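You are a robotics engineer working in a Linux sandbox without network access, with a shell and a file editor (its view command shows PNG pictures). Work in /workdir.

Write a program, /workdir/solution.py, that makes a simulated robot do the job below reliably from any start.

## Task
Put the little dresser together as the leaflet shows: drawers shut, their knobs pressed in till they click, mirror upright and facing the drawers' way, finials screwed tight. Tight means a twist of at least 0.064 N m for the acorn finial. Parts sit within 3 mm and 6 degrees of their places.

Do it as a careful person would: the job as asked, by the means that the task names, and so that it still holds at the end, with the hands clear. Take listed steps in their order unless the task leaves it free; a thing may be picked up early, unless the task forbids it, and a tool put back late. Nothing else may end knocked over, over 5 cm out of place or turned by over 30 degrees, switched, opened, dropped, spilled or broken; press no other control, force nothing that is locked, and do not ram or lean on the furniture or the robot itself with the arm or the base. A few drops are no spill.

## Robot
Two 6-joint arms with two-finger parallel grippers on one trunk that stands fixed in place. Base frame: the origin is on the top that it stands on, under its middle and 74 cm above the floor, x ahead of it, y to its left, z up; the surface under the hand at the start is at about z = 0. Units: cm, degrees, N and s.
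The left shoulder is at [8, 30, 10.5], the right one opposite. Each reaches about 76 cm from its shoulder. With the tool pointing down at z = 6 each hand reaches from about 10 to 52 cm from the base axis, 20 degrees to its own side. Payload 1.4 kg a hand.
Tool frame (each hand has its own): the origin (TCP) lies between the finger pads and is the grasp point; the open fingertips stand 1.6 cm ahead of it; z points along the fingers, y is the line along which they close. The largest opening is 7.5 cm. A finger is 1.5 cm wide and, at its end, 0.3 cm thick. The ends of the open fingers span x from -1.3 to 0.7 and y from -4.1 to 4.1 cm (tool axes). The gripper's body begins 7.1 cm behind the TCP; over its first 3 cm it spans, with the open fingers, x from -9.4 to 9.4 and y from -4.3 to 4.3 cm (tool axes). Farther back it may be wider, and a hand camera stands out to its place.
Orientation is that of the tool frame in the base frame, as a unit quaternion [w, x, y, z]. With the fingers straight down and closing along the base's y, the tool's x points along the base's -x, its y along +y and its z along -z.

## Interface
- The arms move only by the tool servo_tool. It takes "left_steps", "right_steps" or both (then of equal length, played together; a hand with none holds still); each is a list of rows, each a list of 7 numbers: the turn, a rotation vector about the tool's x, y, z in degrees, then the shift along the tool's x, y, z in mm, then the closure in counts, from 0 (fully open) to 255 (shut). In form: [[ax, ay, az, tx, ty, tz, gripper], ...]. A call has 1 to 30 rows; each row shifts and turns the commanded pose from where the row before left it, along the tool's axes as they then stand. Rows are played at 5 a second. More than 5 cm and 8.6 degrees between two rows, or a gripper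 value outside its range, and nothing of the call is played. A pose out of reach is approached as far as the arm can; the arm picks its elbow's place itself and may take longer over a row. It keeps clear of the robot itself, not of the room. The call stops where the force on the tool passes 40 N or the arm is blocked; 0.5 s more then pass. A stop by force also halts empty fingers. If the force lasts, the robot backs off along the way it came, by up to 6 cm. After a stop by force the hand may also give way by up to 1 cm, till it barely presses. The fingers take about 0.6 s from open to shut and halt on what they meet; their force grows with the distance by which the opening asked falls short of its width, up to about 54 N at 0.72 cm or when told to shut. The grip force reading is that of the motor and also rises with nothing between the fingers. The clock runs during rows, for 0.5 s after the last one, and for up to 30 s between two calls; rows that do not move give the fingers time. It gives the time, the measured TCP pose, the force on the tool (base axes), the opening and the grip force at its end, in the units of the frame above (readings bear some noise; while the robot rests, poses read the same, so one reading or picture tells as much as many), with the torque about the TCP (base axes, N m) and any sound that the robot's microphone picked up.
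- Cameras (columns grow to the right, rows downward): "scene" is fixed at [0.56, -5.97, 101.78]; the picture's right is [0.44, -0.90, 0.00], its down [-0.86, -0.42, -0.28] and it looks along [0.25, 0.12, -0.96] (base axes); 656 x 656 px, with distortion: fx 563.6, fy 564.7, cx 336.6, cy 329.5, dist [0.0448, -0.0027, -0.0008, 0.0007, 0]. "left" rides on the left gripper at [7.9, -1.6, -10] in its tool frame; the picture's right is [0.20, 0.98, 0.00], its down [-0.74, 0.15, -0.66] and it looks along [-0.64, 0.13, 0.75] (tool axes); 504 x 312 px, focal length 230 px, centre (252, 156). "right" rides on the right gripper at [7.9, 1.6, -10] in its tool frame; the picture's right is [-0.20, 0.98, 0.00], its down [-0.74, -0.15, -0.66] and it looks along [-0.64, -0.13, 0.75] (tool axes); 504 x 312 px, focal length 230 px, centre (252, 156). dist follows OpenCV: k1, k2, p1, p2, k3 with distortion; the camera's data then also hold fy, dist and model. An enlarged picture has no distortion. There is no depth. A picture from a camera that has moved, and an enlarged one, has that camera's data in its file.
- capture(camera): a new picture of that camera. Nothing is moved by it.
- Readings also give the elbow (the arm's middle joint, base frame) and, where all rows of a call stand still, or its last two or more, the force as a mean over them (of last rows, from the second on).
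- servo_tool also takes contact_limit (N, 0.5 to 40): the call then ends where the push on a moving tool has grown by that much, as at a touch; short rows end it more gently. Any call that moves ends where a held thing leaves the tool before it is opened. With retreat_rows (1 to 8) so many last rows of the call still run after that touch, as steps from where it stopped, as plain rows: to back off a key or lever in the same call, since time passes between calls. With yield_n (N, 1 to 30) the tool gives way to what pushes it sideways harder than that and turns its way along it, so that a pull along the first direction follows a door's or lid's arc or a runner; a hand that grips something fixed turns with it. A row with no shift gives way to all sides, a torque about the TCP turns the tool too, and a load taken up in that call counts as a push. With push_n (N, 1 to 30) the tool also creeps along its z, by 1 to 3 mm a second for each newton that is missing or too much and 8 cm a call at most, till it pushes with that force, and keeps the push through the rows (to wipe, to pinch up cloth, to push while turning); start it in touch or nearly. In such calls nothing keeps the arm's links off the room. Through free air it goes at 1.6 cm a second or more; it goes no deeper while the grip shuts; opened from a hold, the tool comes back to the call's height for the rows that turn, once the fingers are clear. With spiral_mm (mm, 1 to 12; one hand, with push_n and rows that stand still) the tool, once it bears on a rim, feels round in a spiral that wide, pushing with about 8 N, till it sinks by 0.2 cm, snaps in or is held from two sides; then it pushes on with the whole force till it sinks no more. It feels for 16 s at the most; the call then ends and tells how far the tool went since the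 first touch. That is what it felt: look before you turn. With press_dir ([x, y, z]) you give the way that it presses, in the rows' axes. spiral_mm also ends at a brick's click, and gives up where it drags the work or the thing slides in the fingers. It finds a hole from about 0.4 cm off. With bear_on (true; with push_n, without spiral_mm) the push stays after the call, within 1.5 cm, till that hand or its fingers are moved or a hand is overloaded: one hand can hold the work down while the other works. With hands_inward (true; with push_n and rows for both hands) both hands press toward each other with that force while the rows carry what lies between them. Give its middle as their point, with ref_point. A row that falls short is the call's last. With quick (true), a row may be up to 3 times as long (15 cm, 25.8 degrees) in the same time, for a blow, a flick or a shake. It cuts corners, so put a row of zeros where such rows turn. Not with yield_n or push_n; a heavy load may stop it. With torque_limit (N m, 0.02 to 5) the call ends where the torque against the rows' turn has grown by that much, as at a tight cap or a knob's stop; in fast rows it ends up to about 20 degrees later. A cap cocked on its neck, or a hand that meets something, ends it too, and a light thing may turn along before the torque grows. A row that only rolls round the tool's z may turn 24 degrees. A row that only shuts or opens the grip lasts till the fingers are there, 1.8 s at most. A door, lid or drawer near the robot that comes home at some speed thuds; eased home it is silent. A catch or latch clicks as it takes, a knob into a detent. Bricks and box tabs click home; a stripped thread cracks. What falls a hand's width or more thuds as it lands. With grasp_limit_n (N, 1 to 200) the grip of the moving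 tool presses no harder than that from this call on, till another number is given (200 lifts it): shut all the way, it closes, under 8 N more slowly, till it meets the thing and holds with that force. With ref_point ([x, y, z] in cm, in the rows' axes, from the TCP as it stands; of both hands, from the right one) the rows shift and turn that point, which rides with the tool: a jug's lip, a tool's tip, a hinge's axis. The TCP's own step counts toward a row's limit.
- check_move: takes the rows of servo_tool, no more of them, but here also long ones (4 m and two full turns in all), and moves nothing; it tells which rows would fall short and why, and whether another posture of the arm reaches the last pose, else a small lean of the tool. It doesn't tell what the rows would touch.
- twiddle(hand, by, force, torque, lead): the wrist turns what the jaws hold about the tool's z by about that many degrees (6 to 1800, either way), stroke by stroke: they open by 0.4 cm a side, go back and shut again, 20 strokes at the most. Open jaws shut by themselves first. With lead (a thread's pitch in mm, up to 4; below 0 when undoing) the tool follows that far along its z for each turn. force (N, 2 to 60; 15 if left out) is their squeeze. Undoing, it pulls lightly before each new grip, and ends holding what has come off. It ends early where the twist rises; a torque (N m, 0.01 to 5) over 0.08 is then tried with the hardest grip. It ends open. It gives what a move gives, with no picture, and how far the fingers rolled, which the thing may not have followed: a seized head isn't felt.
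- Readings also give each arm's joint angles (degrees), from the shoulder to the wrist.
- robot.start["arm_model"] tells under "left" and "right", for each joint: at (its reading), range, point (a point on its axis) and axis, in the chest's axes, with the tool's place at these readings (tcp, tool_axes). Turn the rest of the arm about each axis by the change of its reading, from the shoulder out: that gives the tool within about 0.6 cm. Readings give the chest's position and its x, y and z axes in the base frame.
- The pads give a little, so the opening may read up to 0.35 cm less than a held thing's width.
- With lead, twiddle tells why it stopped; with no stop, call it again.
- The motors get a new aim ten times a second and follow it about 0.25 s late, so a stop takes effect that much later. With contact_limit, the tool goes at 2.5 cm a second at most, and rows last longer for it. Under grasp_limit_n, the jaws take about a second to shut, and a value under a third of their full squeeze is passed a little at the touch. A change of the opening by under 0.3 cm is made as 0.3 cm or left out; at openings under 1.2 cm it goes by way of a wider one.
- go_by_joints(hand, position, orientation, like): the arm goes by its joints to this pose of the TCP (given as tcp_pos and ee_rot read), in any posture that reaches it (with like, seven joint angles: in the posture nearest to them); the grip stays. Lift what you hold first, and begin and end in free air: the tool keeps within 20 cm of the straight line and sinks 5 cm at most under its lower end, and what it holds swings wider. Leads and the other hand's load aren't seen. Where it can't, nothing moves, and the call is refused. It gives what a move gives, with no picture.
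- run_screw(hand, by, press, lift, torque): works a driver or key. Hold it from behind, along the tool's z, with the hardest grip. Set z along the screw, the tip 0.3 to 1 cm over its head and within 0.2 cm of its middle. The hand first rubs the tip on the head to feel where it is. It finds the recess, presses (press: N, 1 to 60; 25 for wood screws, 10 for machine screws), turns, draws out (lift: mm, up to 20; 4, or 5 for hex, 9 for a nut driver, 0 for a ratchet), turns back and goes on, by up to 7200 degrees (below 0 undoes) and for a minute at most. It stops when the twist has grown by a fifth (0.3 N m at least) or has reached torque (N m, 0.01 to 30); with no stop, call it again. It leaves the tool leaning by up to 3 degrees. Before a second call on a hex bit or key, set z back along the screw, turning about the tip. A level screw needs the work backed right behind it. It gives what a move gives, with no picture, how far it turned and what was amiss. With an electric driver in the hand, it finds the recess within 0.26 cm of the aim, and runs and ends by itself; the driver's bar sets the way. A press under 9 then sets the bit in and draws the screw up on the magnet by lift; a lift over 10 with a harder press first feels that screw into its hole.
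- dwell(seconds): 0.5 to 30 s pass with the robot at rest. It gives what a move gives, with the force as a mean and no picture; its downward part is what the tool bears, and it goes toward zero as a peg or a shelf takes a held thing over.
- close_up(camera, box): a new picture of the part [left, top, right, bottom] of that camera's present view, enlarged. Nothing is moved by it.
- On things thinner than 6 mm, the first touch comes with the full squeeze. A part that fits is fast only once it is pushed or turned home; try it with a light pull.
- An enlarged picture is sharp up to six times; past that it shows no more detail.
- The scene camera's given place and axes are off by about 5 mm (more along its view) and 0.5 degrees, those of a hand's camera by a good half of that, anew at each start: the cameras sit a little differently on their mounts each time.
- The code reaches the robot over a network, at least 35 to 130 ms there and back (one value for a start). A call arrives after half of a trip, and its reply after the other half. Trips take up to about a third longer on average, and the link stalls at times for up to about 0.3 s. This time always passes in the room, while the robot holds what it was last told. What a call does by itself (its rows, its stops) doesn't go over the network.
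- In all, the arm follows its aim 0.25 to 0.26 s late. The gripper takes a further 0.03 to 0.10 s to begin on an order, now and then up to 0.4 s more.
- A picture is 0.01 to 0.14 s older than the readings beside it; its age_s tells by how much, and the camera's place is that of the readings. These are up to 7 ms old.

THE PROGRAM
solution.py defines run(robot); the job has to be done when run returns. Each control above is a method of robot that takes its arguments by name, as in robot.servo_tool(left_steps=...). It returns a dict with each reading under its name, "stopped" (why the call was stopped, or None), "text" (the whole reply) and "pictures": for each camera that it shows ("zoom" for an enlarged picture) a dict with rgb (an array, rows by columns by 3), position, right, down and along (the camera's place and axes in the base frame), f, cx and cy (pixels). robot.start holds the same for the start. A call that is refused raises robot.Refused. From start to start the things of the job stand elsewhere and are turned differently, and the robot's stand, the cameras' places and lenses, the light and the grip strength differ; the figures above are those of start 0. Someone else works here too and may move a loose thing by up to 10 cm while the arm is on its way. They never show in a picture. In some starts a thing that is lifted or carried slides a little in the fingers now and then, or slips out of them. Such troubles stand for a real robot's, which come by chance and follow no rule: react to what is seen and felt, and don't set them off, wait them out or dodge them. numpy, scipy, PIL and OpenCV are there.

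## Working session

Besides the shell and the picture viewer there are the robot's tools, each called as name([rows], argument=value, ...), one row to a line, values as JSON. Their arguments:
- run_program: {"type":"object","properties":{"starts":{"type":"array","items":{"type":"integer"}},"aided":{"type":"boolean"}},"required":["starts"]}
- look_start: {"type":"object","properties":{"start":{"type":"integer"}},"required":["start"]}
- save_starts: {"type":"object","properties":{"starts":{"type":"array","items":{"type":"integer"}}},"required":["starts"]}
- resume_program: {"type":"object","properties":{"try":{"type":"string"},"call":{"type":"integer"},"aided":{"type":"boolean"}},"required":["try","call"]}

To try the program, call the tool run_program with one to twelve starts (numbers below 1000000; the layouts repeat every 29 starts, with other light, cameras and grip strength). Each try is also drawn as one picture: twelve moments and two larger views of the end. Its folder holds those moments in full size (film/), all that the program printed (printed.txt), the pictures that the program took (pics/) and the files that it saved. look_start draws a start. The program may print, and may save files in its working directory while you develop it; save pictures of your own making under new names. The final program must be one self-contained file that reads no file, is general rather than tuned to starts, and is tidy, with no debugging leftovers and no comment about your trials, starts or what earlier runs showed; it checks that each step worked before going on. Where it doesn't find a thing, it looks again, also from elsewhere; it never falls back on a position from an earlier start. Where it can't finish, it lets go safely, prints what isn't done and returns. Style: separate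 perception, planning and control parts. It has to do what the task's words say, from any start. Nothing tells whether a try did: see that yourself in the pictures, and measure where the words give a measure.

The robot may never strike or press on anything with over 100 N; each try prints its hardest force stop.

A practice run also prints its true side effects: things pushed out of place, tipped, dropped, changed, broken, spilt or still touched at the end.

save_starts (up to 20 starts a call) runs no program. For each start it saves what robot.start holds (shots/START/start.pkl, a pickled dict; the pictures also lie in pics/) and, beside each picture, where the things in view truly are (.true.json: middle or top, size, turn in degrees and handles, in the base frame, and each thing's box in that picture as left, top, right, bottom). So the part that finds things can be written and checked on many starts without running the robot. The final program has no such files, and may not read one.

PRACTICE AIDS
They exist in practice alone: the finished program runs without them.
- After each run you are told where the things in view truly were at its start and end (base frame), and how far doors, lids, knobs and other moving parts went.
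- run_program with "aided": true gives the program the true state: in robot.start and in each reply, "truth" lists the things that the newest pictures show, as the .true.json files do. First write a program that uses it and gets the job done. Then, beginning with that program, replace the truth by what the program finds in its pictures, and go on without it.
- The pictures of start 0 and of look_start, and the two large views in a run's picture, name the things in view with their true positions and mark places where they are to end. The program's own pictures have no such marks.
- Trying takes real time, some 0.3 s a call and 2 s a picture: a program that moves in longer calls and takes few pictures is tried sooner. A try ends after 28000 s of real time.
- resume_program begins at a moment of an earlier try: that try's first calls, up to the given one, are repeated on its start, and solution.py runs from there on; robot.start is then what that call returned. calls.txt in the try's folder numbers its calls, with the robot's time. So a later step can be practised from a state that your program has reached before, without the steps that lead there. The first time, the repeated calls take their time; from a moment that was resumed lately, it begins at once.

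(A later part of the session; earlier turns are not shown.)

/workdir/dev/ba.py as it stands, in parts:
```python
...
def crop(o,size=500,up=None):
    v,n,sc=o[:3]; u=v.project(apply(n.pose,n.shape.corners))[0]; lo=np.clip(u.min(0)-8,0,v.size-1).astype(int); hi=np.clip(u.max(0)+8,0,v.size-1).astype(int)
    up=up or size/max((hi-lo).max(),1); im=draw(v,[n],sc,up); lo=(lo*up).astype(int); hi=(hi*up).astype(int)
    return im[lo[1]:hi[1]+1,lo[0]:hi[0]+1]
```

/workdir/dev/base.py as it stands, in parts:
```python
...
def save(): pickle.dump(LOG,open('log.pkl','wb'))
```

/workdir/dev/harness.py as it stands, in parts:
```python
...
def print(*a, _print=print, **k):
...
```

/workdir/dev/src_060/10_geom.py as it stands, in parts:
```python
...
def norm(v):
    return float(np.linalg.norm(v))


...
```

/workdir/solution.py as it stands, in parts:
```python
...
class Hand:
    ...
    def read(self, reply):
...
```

View /tmp/v589.png

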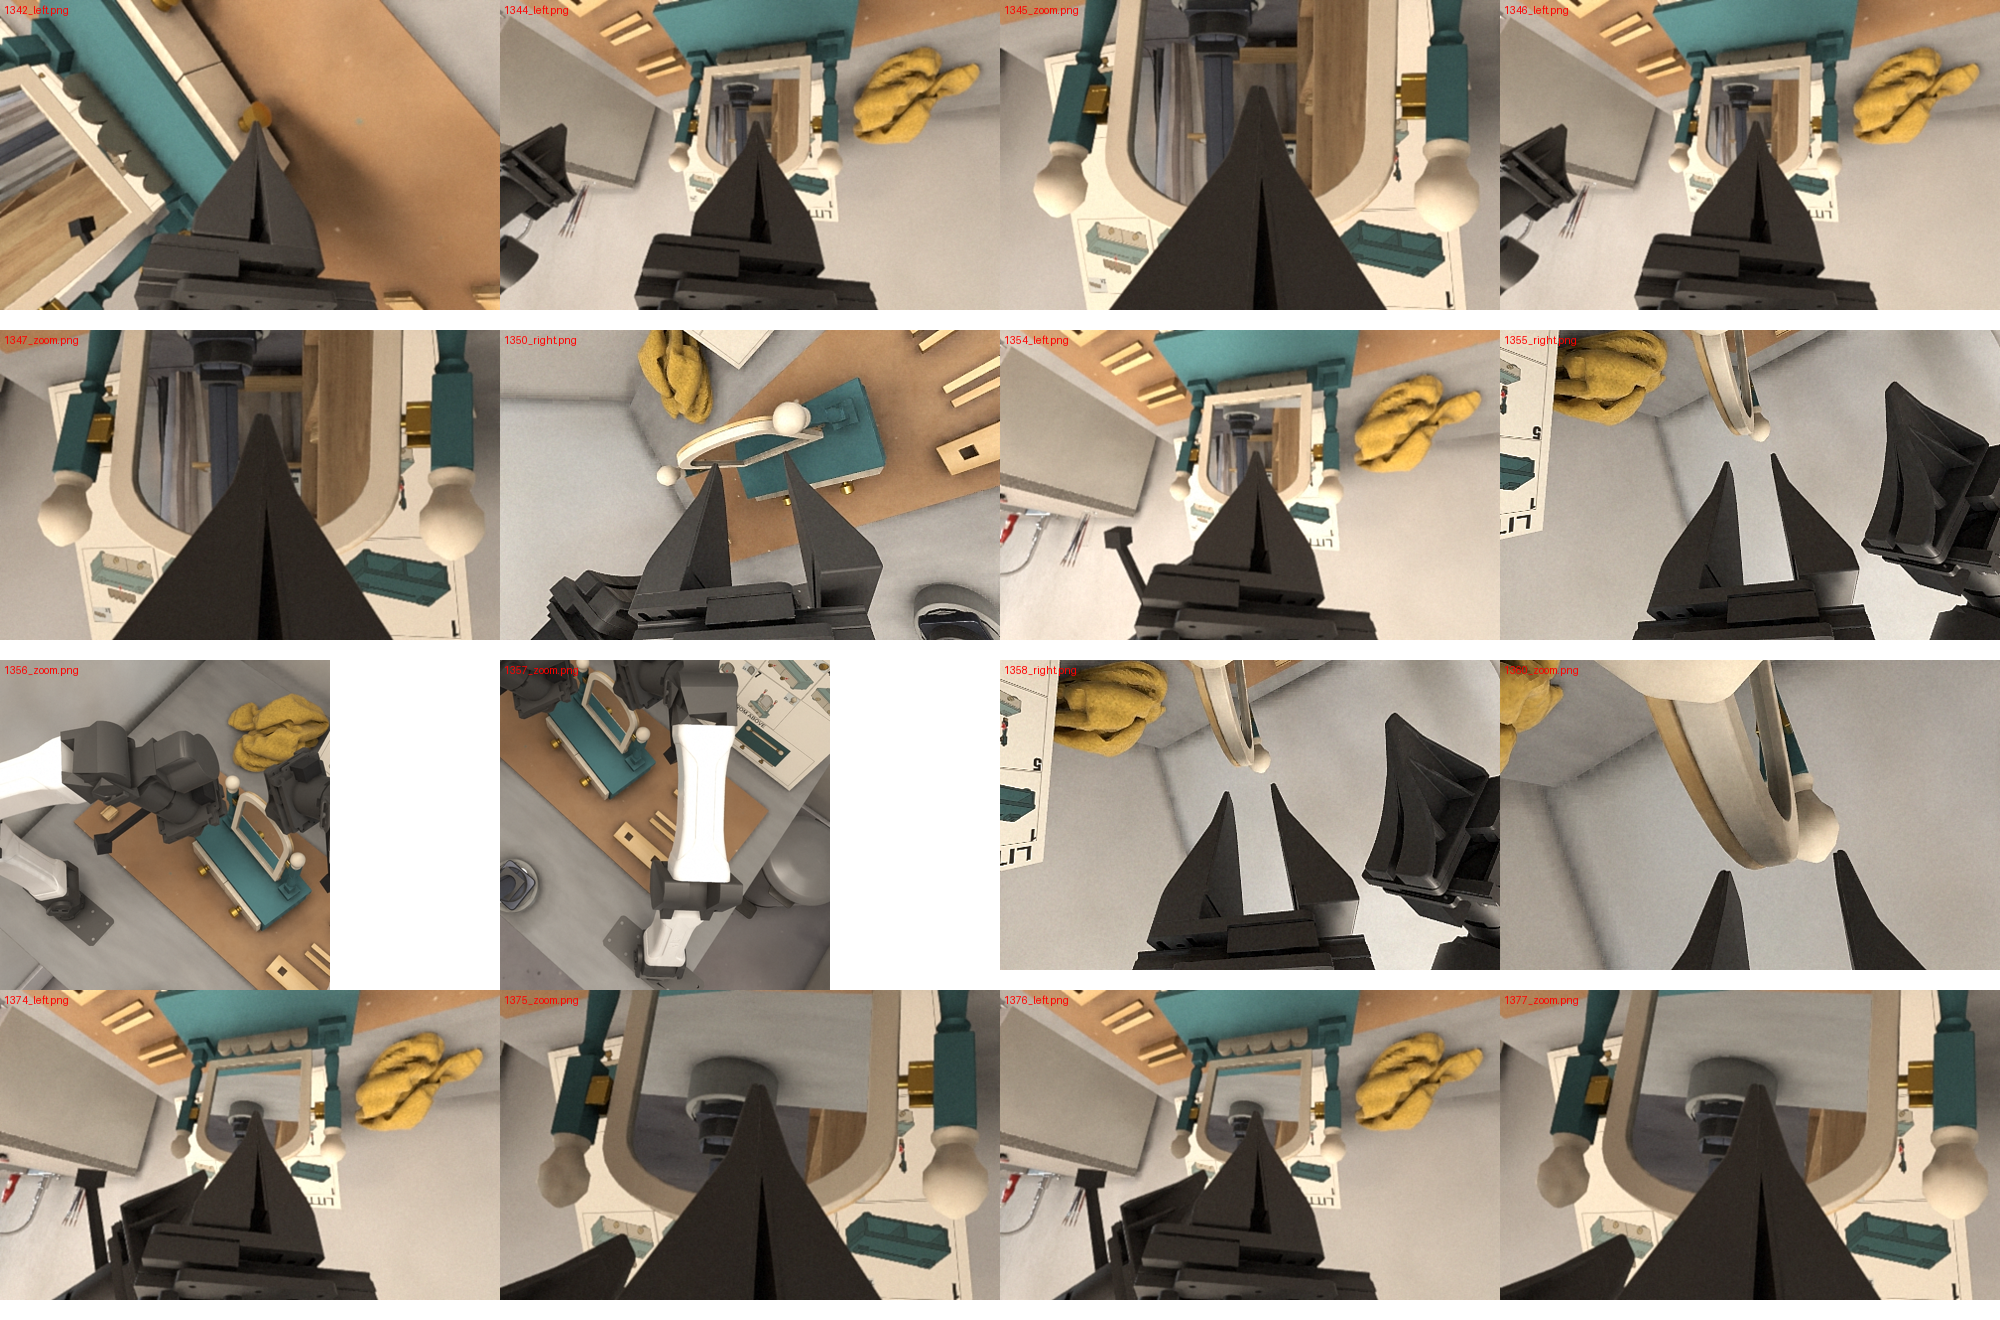

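View /workdir/runs/060_start589/film.png

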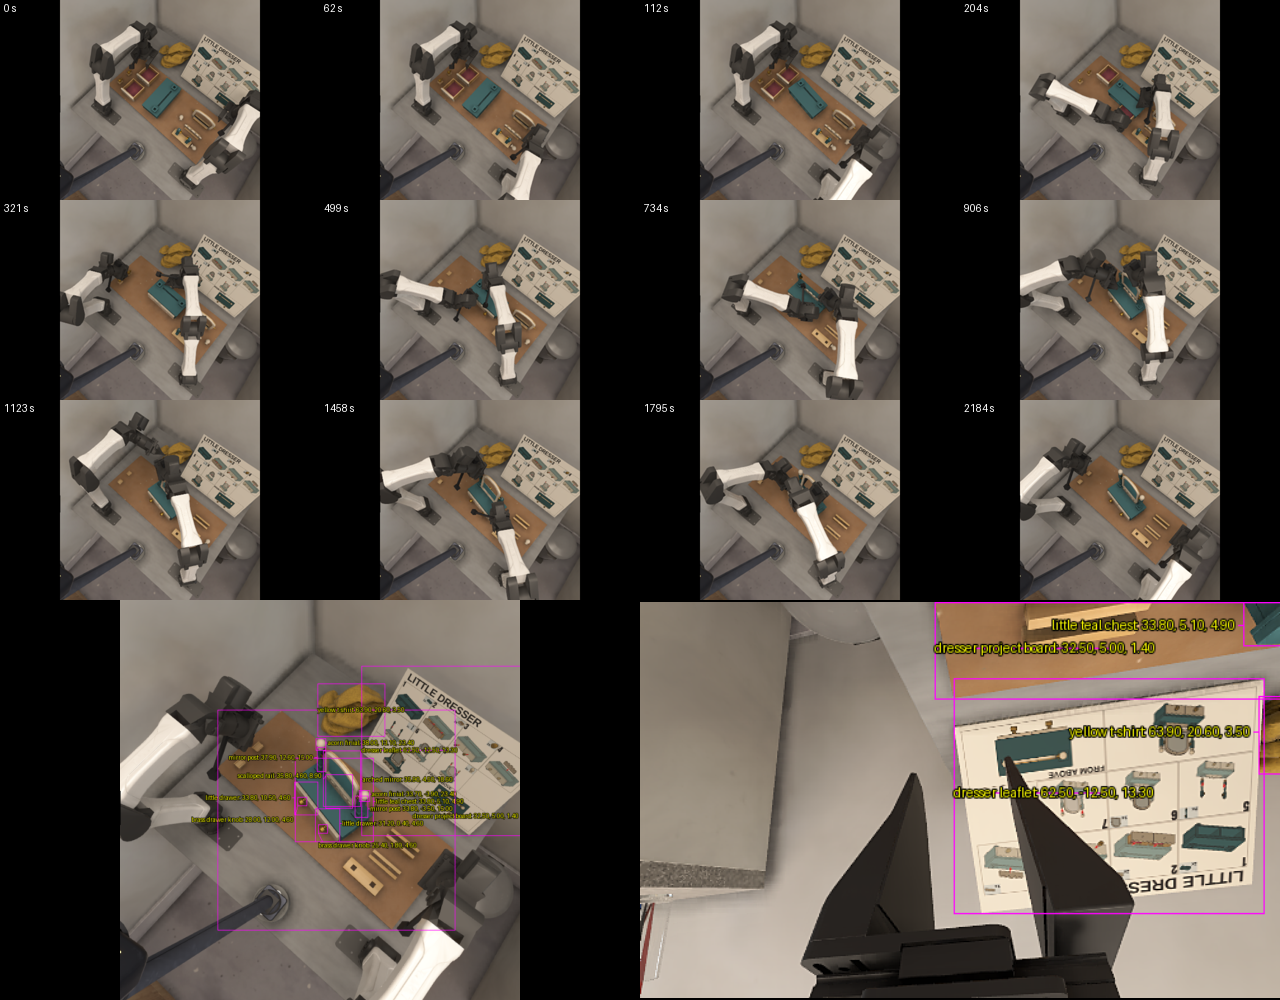

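```bash
cd /workdir; cat runs/060_start589/pics/1377_zoom.json; echo; cat runs/060_start589/pics/1376_left.json; echo; cat runs/060_start589/pics/1357_zoom.json; echo; ls runs/060_start589/pics | grep scene | head; grep -n "PIVOT\|CHEST_\|POST_\|FINIAL_" solution.py | head -30; python3 - <<'E'
from PIL import Image
a=Image.open('/workdir/runs/060_start589/pics/1376_left.png').convert('RGB'); print(a.size)
a.crop((140,0,390,200)).resize((1500,1200),Image.LANCZOS).save('/tmp/a589.png')
E
```

```text
{"position": [16.97, 18.61, 31.17], "right": [0.5726, 0.818, -0.0535], "down": [0.3002, -0.1485, 0.9423], "along": [0.7629, -0.5557, -0.3306], "f": 591.2, "cx": 243.6, "cy": 183.3, "age_s": 0.107}
{"position": [16.97, 18.61, 31.17], "right": [0.5726, 0.818, -0.0535], "down": [0.3002, -0.1485, 0.9423], "along": [0.7629, -0.5557, -0.3306], "f": 229.8, "cx": 252.0, "cy": 156.0, "age_s": 0.107}
{"position": [4.64, -14.89, 100.74], "right": [0.6241, -0.7814, 0.0], "down": [-0.7351, -0.5871, -0.339], "along": [0.2649, 0.2116, -0.9408], "f": 945.7, "cx": 176.8, "cy": 165.2, "age_s": 0.125}
000_scene.json
000_scene.png
362:BOARD_TOP, CHEST_TOP, MIRROR_PINS = 0.6, 7.4, (0, -0.04, 7.78)
1644:MIRROR_SWING = np.array([((-6.7, -0.3, CHEST_TOP), (6.7, 4.5, 14.0)), ((-6.7, 0.6, 14.0), (6.7, 3.6, 17.0))])
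1884:        spots = [(line + aside, y, CHEST_TOP) for aside in (0, -2.5, 2.5, -5, 5, -8, 8, -10, 10) for y in (-3.5, -1.5, 0.3, 3.4, 4.5)
(504, 312)
```

View /tmp/a589.png

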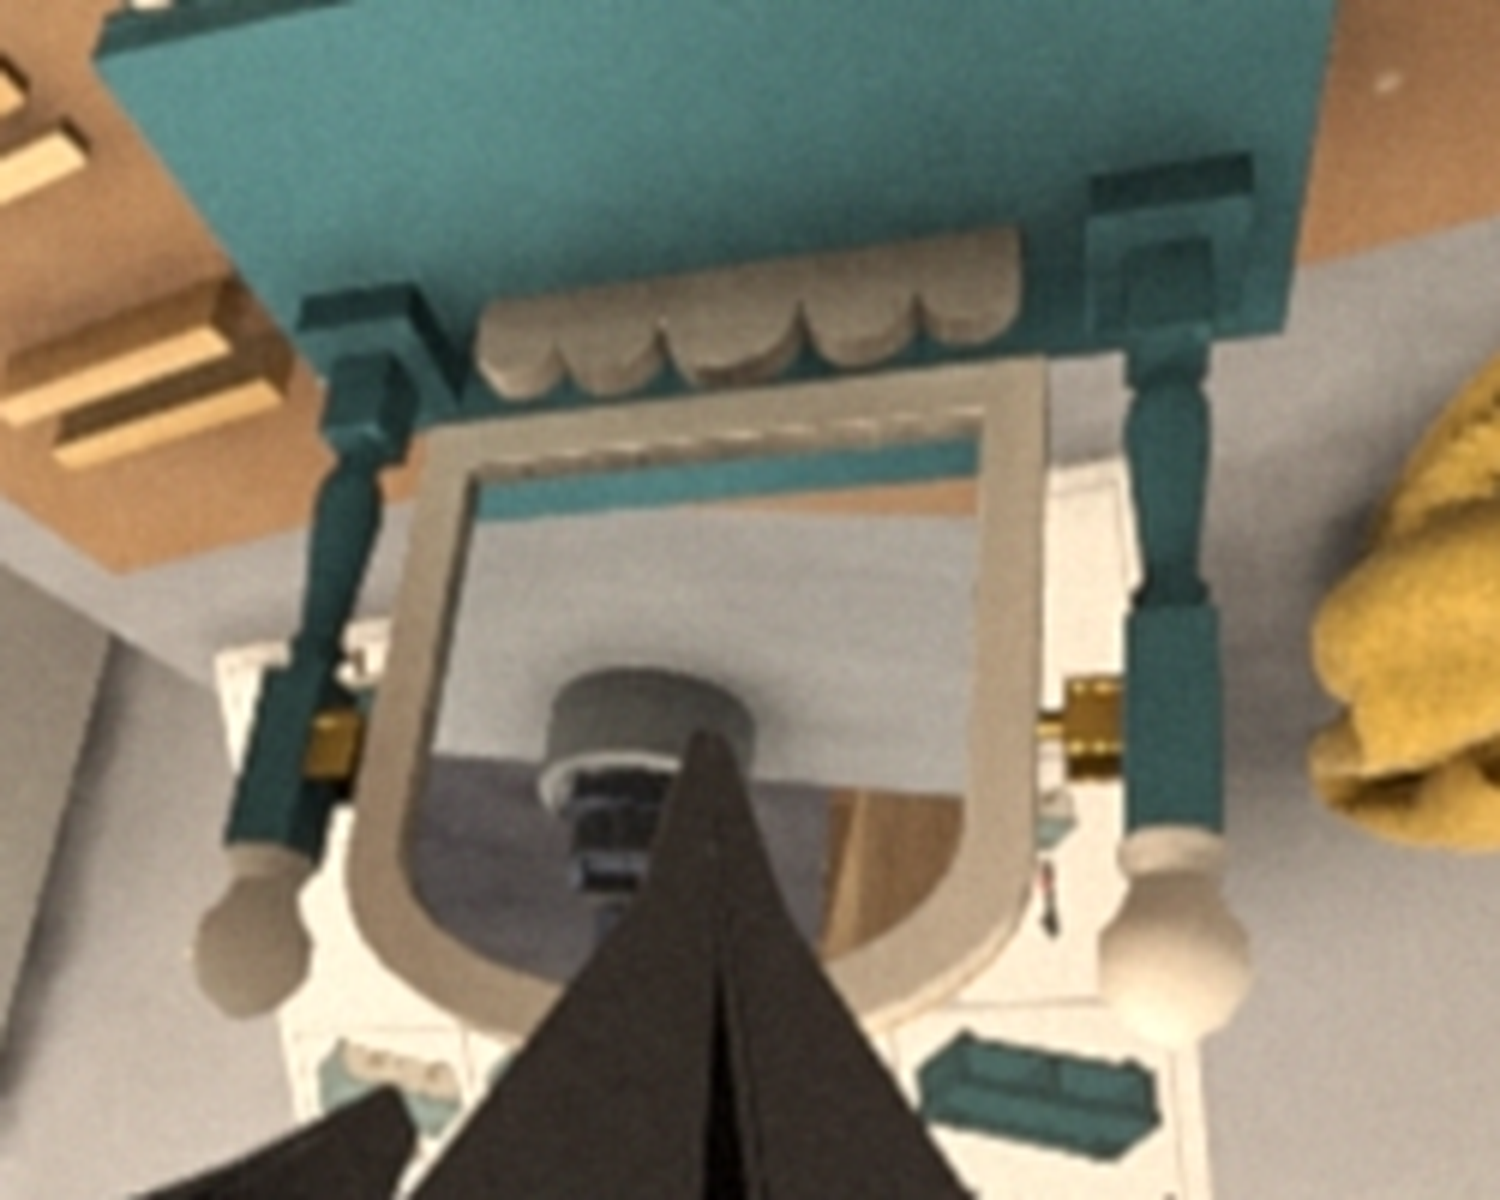

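```bash
cd /workdir; sed -n 355,440p solution.py | cut -c1-200
```

```text
            [turn(EX, 90), turn(EX, -90), turn(EY, -90)])
MIRROR = Kind('mirror', mirror_shape(), CREAM,
              [((x, 0, 13.6 - 0.05 * x * x), EY, 1.18, 0.15 * abs(x)) for x in (0, -1.5, 1.5, -2.5, 2.5, -3.5, 3.5)],
              [turn(EX, 90), turn(EX, -90)], boxes=mirror_boxes())
FINIAL = Kind('finial', finial_shape(), CREAM, [((0, 0, 2.0), EY, 2.4, 0)], [turn(EX, 90), turn(EX, 122), UPRIGHT], turned=True,
              rough=[((0, 0, 2.0), (0, 0.84, 0.54), 2.55, 1.0), ((0, 0, 1.7), EZ, 3.4, 1.5)])

BOARD_TOP, CHEST_TOP, MIRROR_PINS = 0.6, 7.4, (0, -0.04, 7.78)

# How the kit is laid out in the holders of its board, with the play that each holder leaves (cm, degrees).
KIT = [(DRAWER, shift(-20.5, y, 2.82) @ turn(EX, -1.6) @ shift(y=-4.3), (0.3, 0.3, 0.02), (0.2, 0.1, 1.5)) for y in (-7.1, 6.4)]
KIT += [(KNOB, shift(-31.5, y, 2.39) @ turn(EX, -90), (0.1, 0.02, 0.2), (1.0, 3.0, 0)) for y in (1.0, -7.0)]
KIT += [(RAIL, shift(23.5, -2.5, BOARD_TOP), (0.2, 0.08, 0.02), (3.0, 0.1, 0.7))]
KIT += [(POST, flat(x, -9.5, BOARD_TOP, yaw), (0.1, 0.1, 0.03), (4.0, 4.0, 3.0)) for x, yaw in ((17.5, 0), (24.5, 180))]
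KIT += [(MIRROR, shift(23.5, 5.5, BOARD_TOP), (0.2, 0.08, 0.02), (2.0, 0.1, 0.7))]


class Seat:
    """Where a part belongs on another one.

    It goes in along an axis, first touches at the point mouth (both in its own frame) and then has depth to go.
    Once in by catch, and off its line by less than leeway, it has surely found the opening. In place, it has some play
    (cm, degrees) about that point.
    It is offered with a lean (a rotation vector in degrees) and shifted by an offset. Where the half sizes of its end
    are given as corner, the lean makes a corner lead, which is set inside the opening by that offset."""

    def __init__(self, part, base, local, axis, mouth, depth, catch, play, lean=(0, 0, 0), offset=(0, 0, 0), corner=(0, 0, 0),
                 leeway=0.5):
        self.part, self.base, self.local, self.depth, self.catch, self.play = part, base, local, depth, catch, play
        self.axis, self.mouth, self.lean, self.offset, self.corner = (np.array(v, float) for v in (axis, mouth, lean, offset, corner))
        self.cornered, self.leeway, self.until = self.corner.any(), leeway, 0.0

    @property
    def inward(self):
        """Signs that lead from the leading corner to the middle of the part's end."""
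        return np.sign(np.cross(self.lean, self.axis)) if self.cornered else np.ones(3)

    @property
    def tip(self):
        return self.mouth - self.inward * self.corner

    def pose(self, short=0.0, offset=0.0, lean=0.0):
        """The part's pose when it still has so far to go, with shares of its offset and its lean."""
        leaning = self.lean * lean
        return (self.base.pose @ self.local @ pose(offset * self.inward * self.offset - short * self.axis)
                @ turn_about(self.tip, leaning, norm(leaning)))

    def stages(self, hover, until, before=0.0):
        """The part's poses as it comes, from so far before its line if at all, to hover short of the seat, and goes in."""
        coming = [pose(-before * self.base.pose[:3, 1]) @ self.pose(hover)] if before else []
        return coming + [self.pose(hover), self.pose(until)]

    def tool(self, *stage):
        """The pose of the tool that holds the part at such a stage."""
        return self.pose(*stage) @ inverse(self.part.local)

    @property
    def way_in(self):
        return self.pose()[:3, :3] @ self.axis

    @property
    def entry(self):
        return apply(self.pose(self.depth), self.mouth)

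    def landmarks(self, room=0.0):
        """Points round the part's leading end, just before it enters."""
        corners = self.part.shape.corners
        leading = corners[np.abs((corners - self.mouth) @ self.axis) < 0.3]
        leading = np.array(list(itertools.product(*zip(leading.min(0) - room, leading.max(0) + room))))
        return apply(self.pose(self.depth + 0.5), leading)

    def short(self, point=None):
        """How far the part, or a point of it, still has to go."""
        point = self.mouth if point is None else point
        return float((apply(self.pose(), point) - apply(self.part.pose, point)) @ self.way_in)

    @property
    def in_line(self):
        return norm(self.aside() @ self.pose()[:3, :3] / self.leeway) < 1

    @property
    def caught(self):
        """Whether the part is so far in that it has surely found its opening."""
        return self.short() < self.depth - self.catch and self.in_line

    def aside(self):
```

```bash
cd /workdir; grep -n -A16 "^def chest_shape\|^def mirror_shape\|^def finial_shape" solution.py | cut -c1-190; grep -n "Seat(" solution.py | cut -c1-200
```

```text
202:def chest_shape():
203-    depth, body = span(5.635), (-5.635, 5.31)
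204-    pieces = walls(span(7.9), depth, span(6.055), span(0.45, 2.07), (6.6, 7.4), TEAL) + box(span(11.39), depth, (6.08, 6.6), TEAL)
205-    pieces += box(span(10.99), body, (1.21, 1.92), TEAL) + box(span(10.99), (4.8, 5.31), (1.92, 6.08), TEAL)
206-    for xs in ((-10.99, -10.215), span(0.385), (10.215, 10.99)):
207-        pieces += box(xs, body, (1.92, 6.08), TEAL)
208-    for x, xs in ((-8.8, (-11.39, -7.9)), (8.8, (7.9, 11.39))):
209-        hole = span(0.627, x), span(0.627, 2.07)
210-        pieces += walls(xs, depth, *hole, (6.6, 7.4), TEAL) + walls(span(1.48, x), span(1.48, 2.07), *hole, (7.4, 8.59), TEAL)
211-    return Shape(pieces)
212-
213-
214-def drawer_shape():
215-    pieces = box(span(5.19), (-0.99, 0), span(2.31), CREAM)
216-    for side in (-1, 1):
217-        wall = np.array([(4.33, 0), (4.83, 0), (4.83, 9.29), (4.655, 9.63), (4.33, 9.63)]) * (side, 1)
218-        pieces += prism(wall, 2, -1.97, 1.92, WOOD)
--
251:def mirror_shape():
252-    def arch(inset):
253-        angles = np.linspace(0, np.pi, 15)
254-        top = np.c_[(6.7 - inset) * np.cos(angles), 10.15 + (14.4 - 10.15 - inset) * np.sin(angles)]
255-        return np.vstack([[(6.7 - inset, inset)], top, [(inset - 6.7, inset)]])
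256-
257-    outer, inner = arch(0), arch(1.18)
258-    pieces = prism(outer, 1, 0.19, 0.6, WOOD) + prism(inner, 1, -0.03, 0.19, GLASS)
259-    for i in range(len(outer)):
260-        pieces += prism([outer[i - 1], outer[i], inner[i], inner[i - 1]], 1, -0.58, 0.19, CREAM)
261-    for side in (-1, 1):
262-        pieces += lathe([(0.26, 6.7), (0.26, 7.9)], BRASS, shift(0, -0.04, 7.78) @ turn(EY, 90 * side), 12)
263-    return Shape(pieces)
264-
265-
266-def mirror_boxes():
267-    """Steps that follow the mirror's arch, and its pins."""
--
274:def finial_shape():
275-    profile = [(0.92, 0), (0.91, 0.19), (0.69, 0.59), (0.93, 1.22), (1.21, 1.6), (1.21, 2.37), (0.82, 3.0), (0.21, 3.4)]
276-    return Shape(lathe(profile, CREAM, sides=24, smooth=True) + lathe([(0.34, -4e-3), (0.34, 0)], DARK, sides=12))
277-
278-
279-def board_shape():
280-    pieces = box(span(36.0), span(15.0), (0, 0.6), CORK) + box((14.95, 27.0), (-11.5, -7.5), (0.6, 2.38), WOOD)
281-    for side in (-1, 1):
282-        pieces += box(span(5.0, 23.5), (-2.5 + side * 0.51, -2.5 + side * 1.48), (0.6, 1.38), WOOD)
283-        pieces += box(span(5.0, 23.5), (5.5 + side * 0.67, 5.5 + side * 1.66), (0.6, 2.77), WOOD)
284-    for y in (0, 8):
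285-        pieces += box(span(1.3, -31.5), span(1.6, y - 8.4), (0.6, 1.39), WOOD)
286-        for side in (-1, 1):
287-            pieces += box((side * 0.7 - 31.5, side * 0.95 - 31.5), span(1.52, y - 8.4), (1.39, 1.61), WOOD)
288-    return Shape(pieces)
289-
290-
2956:        return Seat(self.bench.drawers[index], self.bench.chest, shift((5.3, -5.3)[index], -5.635, 4.02), EY, (0, 9.63, 0), 9.63,
3027:        return Seat(self.bench.knobs[index], self.bench.drawers[index], shift(0, -0.99, 0.1) @ turn(EX, -90), EZ, (0, 0, 0.88), 0.88,
3110:        return Seat(self.bench.rail, self.bench.chest, shift(0, 2.07, 6.6), -EZ, (0, 0, 0), 0.8, 0.4,
3114:        return Seat(self.bench.posts[index], self.bench.chest, flat((-8.8, 8.8)[index], 2.07, 6.64, 180 * index), -EZ, (0, 0, 0), 1.95, 0.5,
3133:        return Seat(self.bench.mirror, self.bench.chest, shift(0, 2.11, 10.84), -EZ, (0, -0.04, 7.52), 2.73, 0.6,
3180:        return Seat(finial, post, shift(z=14.45), -EZ, (0, 0, 0), 1.05, 0.31, ((0.03, 0.03, 0.2), (1.5, 1.5, 0)))
```

```bash
cd /workdir; python3 - <<'E'
import numpy as np, cv2
from scipy.spatial.transform import Rotation as R
px=lambda u,v:(140+u/6-0.5,v/6-0.5)
P=[((11.39,-5.635,7.4),px(97,58)),((-11.39,5.635,7.4),px(1284,332)),
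   ((-10.28,0.59,7.4),px(1250,153)),((-7.32,0.59,7.4),px(1091,178)),((-10.28,0.59,8.59),px(1255,195)),((-7.32,0.59,8.59),px(1088,217)),
   ((7.32,0.59,7.4),px(416,284)),((10.28,0.59,7.4),px(303,300)),
   ((-8.8,2.07,23.09),px(1174,965)),((8.8,2.07,23.09),px(252,953))]
K=np.array([[229.8,0,251.5],[0,229.8,155.5],[0,0,1]])
X=np.array([p[0] for p in P]);U=np.array([p[1] for p in P])
ok,r,t=cv2.solvePnP(X,U,K,None,flags=cv2.SOLVEPNP_SQPNP); r,t=cv2.solvePnPRefineLM(X,U,K,None,r,t)
pr=lambda x:cv2.projectPoints(np.array(x,float),r,t,K,None)[0][:,0]
print('rms',np.sqrt(((pr(X)-U)**2).mean()))
seen=np.array([px(475,520),px(977,475)]); corners=np.array([px(427,429),px(1046,356)])
piv=np.array([0,2.07,18.62])
for lean in np.arange(-8,8.1,1):
    M=R.from_euler('x',lean,degrees=True).as_matrix(); n=M[:,1]
    e=np.array([(-8,-5.635,7.4),(16,-5.635,7.4)]); e=e-2*((e-piv)@n)[:,None]*n
    a,b=pr(e); d=(b-a)/np.linalg.norm(b-a); nn=np.array([-d[1],d[0]])
    c=pr(piv+np.array([(6.7,-0.54,-7.78),(-6.7,-0.54,-7.78)])@M.T)
    print(lean,'reflected edge px',np.round((seen-a)@nn,1),'bottom edge px',np.round((corners-c)@nn,1))
E
```

```text
rms 0.6204168027488769
-8.0 reflected edge px [-19.4 -22.2] bottom edge px [-5.  -5.8]
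-7.0 reflected edge px [-16.6 -19.1] bottom edge px [-4.4 -5.2]
-6.0 reflected edge px [-13.9 -16. ] bottom edge px [-3.8 -4.5]
-5.0 reflected edge px [-11.1 -13. ] bottom edge px [-3.2 -3.8]
-4.0 reflected edge px [-8.4 -9.9] bottom edge px [-2.5 -3. ]
-3.0 reflected edge px [-5.7 -6.9] bottom edge px [-1.9 -2.3]
-2.0 reflected edge px [-3.  -3.8] bottom edge px [-1.3 -1.6]
-1.0 reflected edge px [-0.3 -0.8] bottom edge px [-0.6 -0.8]
0.0 reflected edge px [2.4 2.2] bottom edge px [ 0. -0.]
1.0 reflected edge px [5.1 5.3] bottom edge px [0.7 0.7]
2.0 reflected edge px [7.8 8.3] bottom edge px [1.4 1.5]
3.0 reflected edge px [10.4 11.3] bottom edge px [2.  2.3]
4.0 reflected edge px [13.1 14.2] bottom edge px [2.7 3.1]
5.0 reflected edge px [15.7 17.2] bottom edge px [3.4 3.9]
6.0 reflected edge px [18.4 20.2] bottom edge px [4.1 4.8]
7.0 reflected edge px [21.  23.1] bottom edge px [4.8 5.6]
8.0 reflected edge px [23.6 26.1] bottom edge px [5.5 6.4]
```

```bash
cd /workdir; for d in runs/060_start*; do cmp solution.py $d/solution.py && tail -1 $d/printed.txt; done | sort | uniq -c; grep -nE "truth|open\(|pickle|imwrite|\.save\(|np\.load" solution.py | head; python3 -c "import ast;ast.parse(open('solution.py').read());print('parses')"
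```

```text
     12 The dresser is assembled.
parses
```

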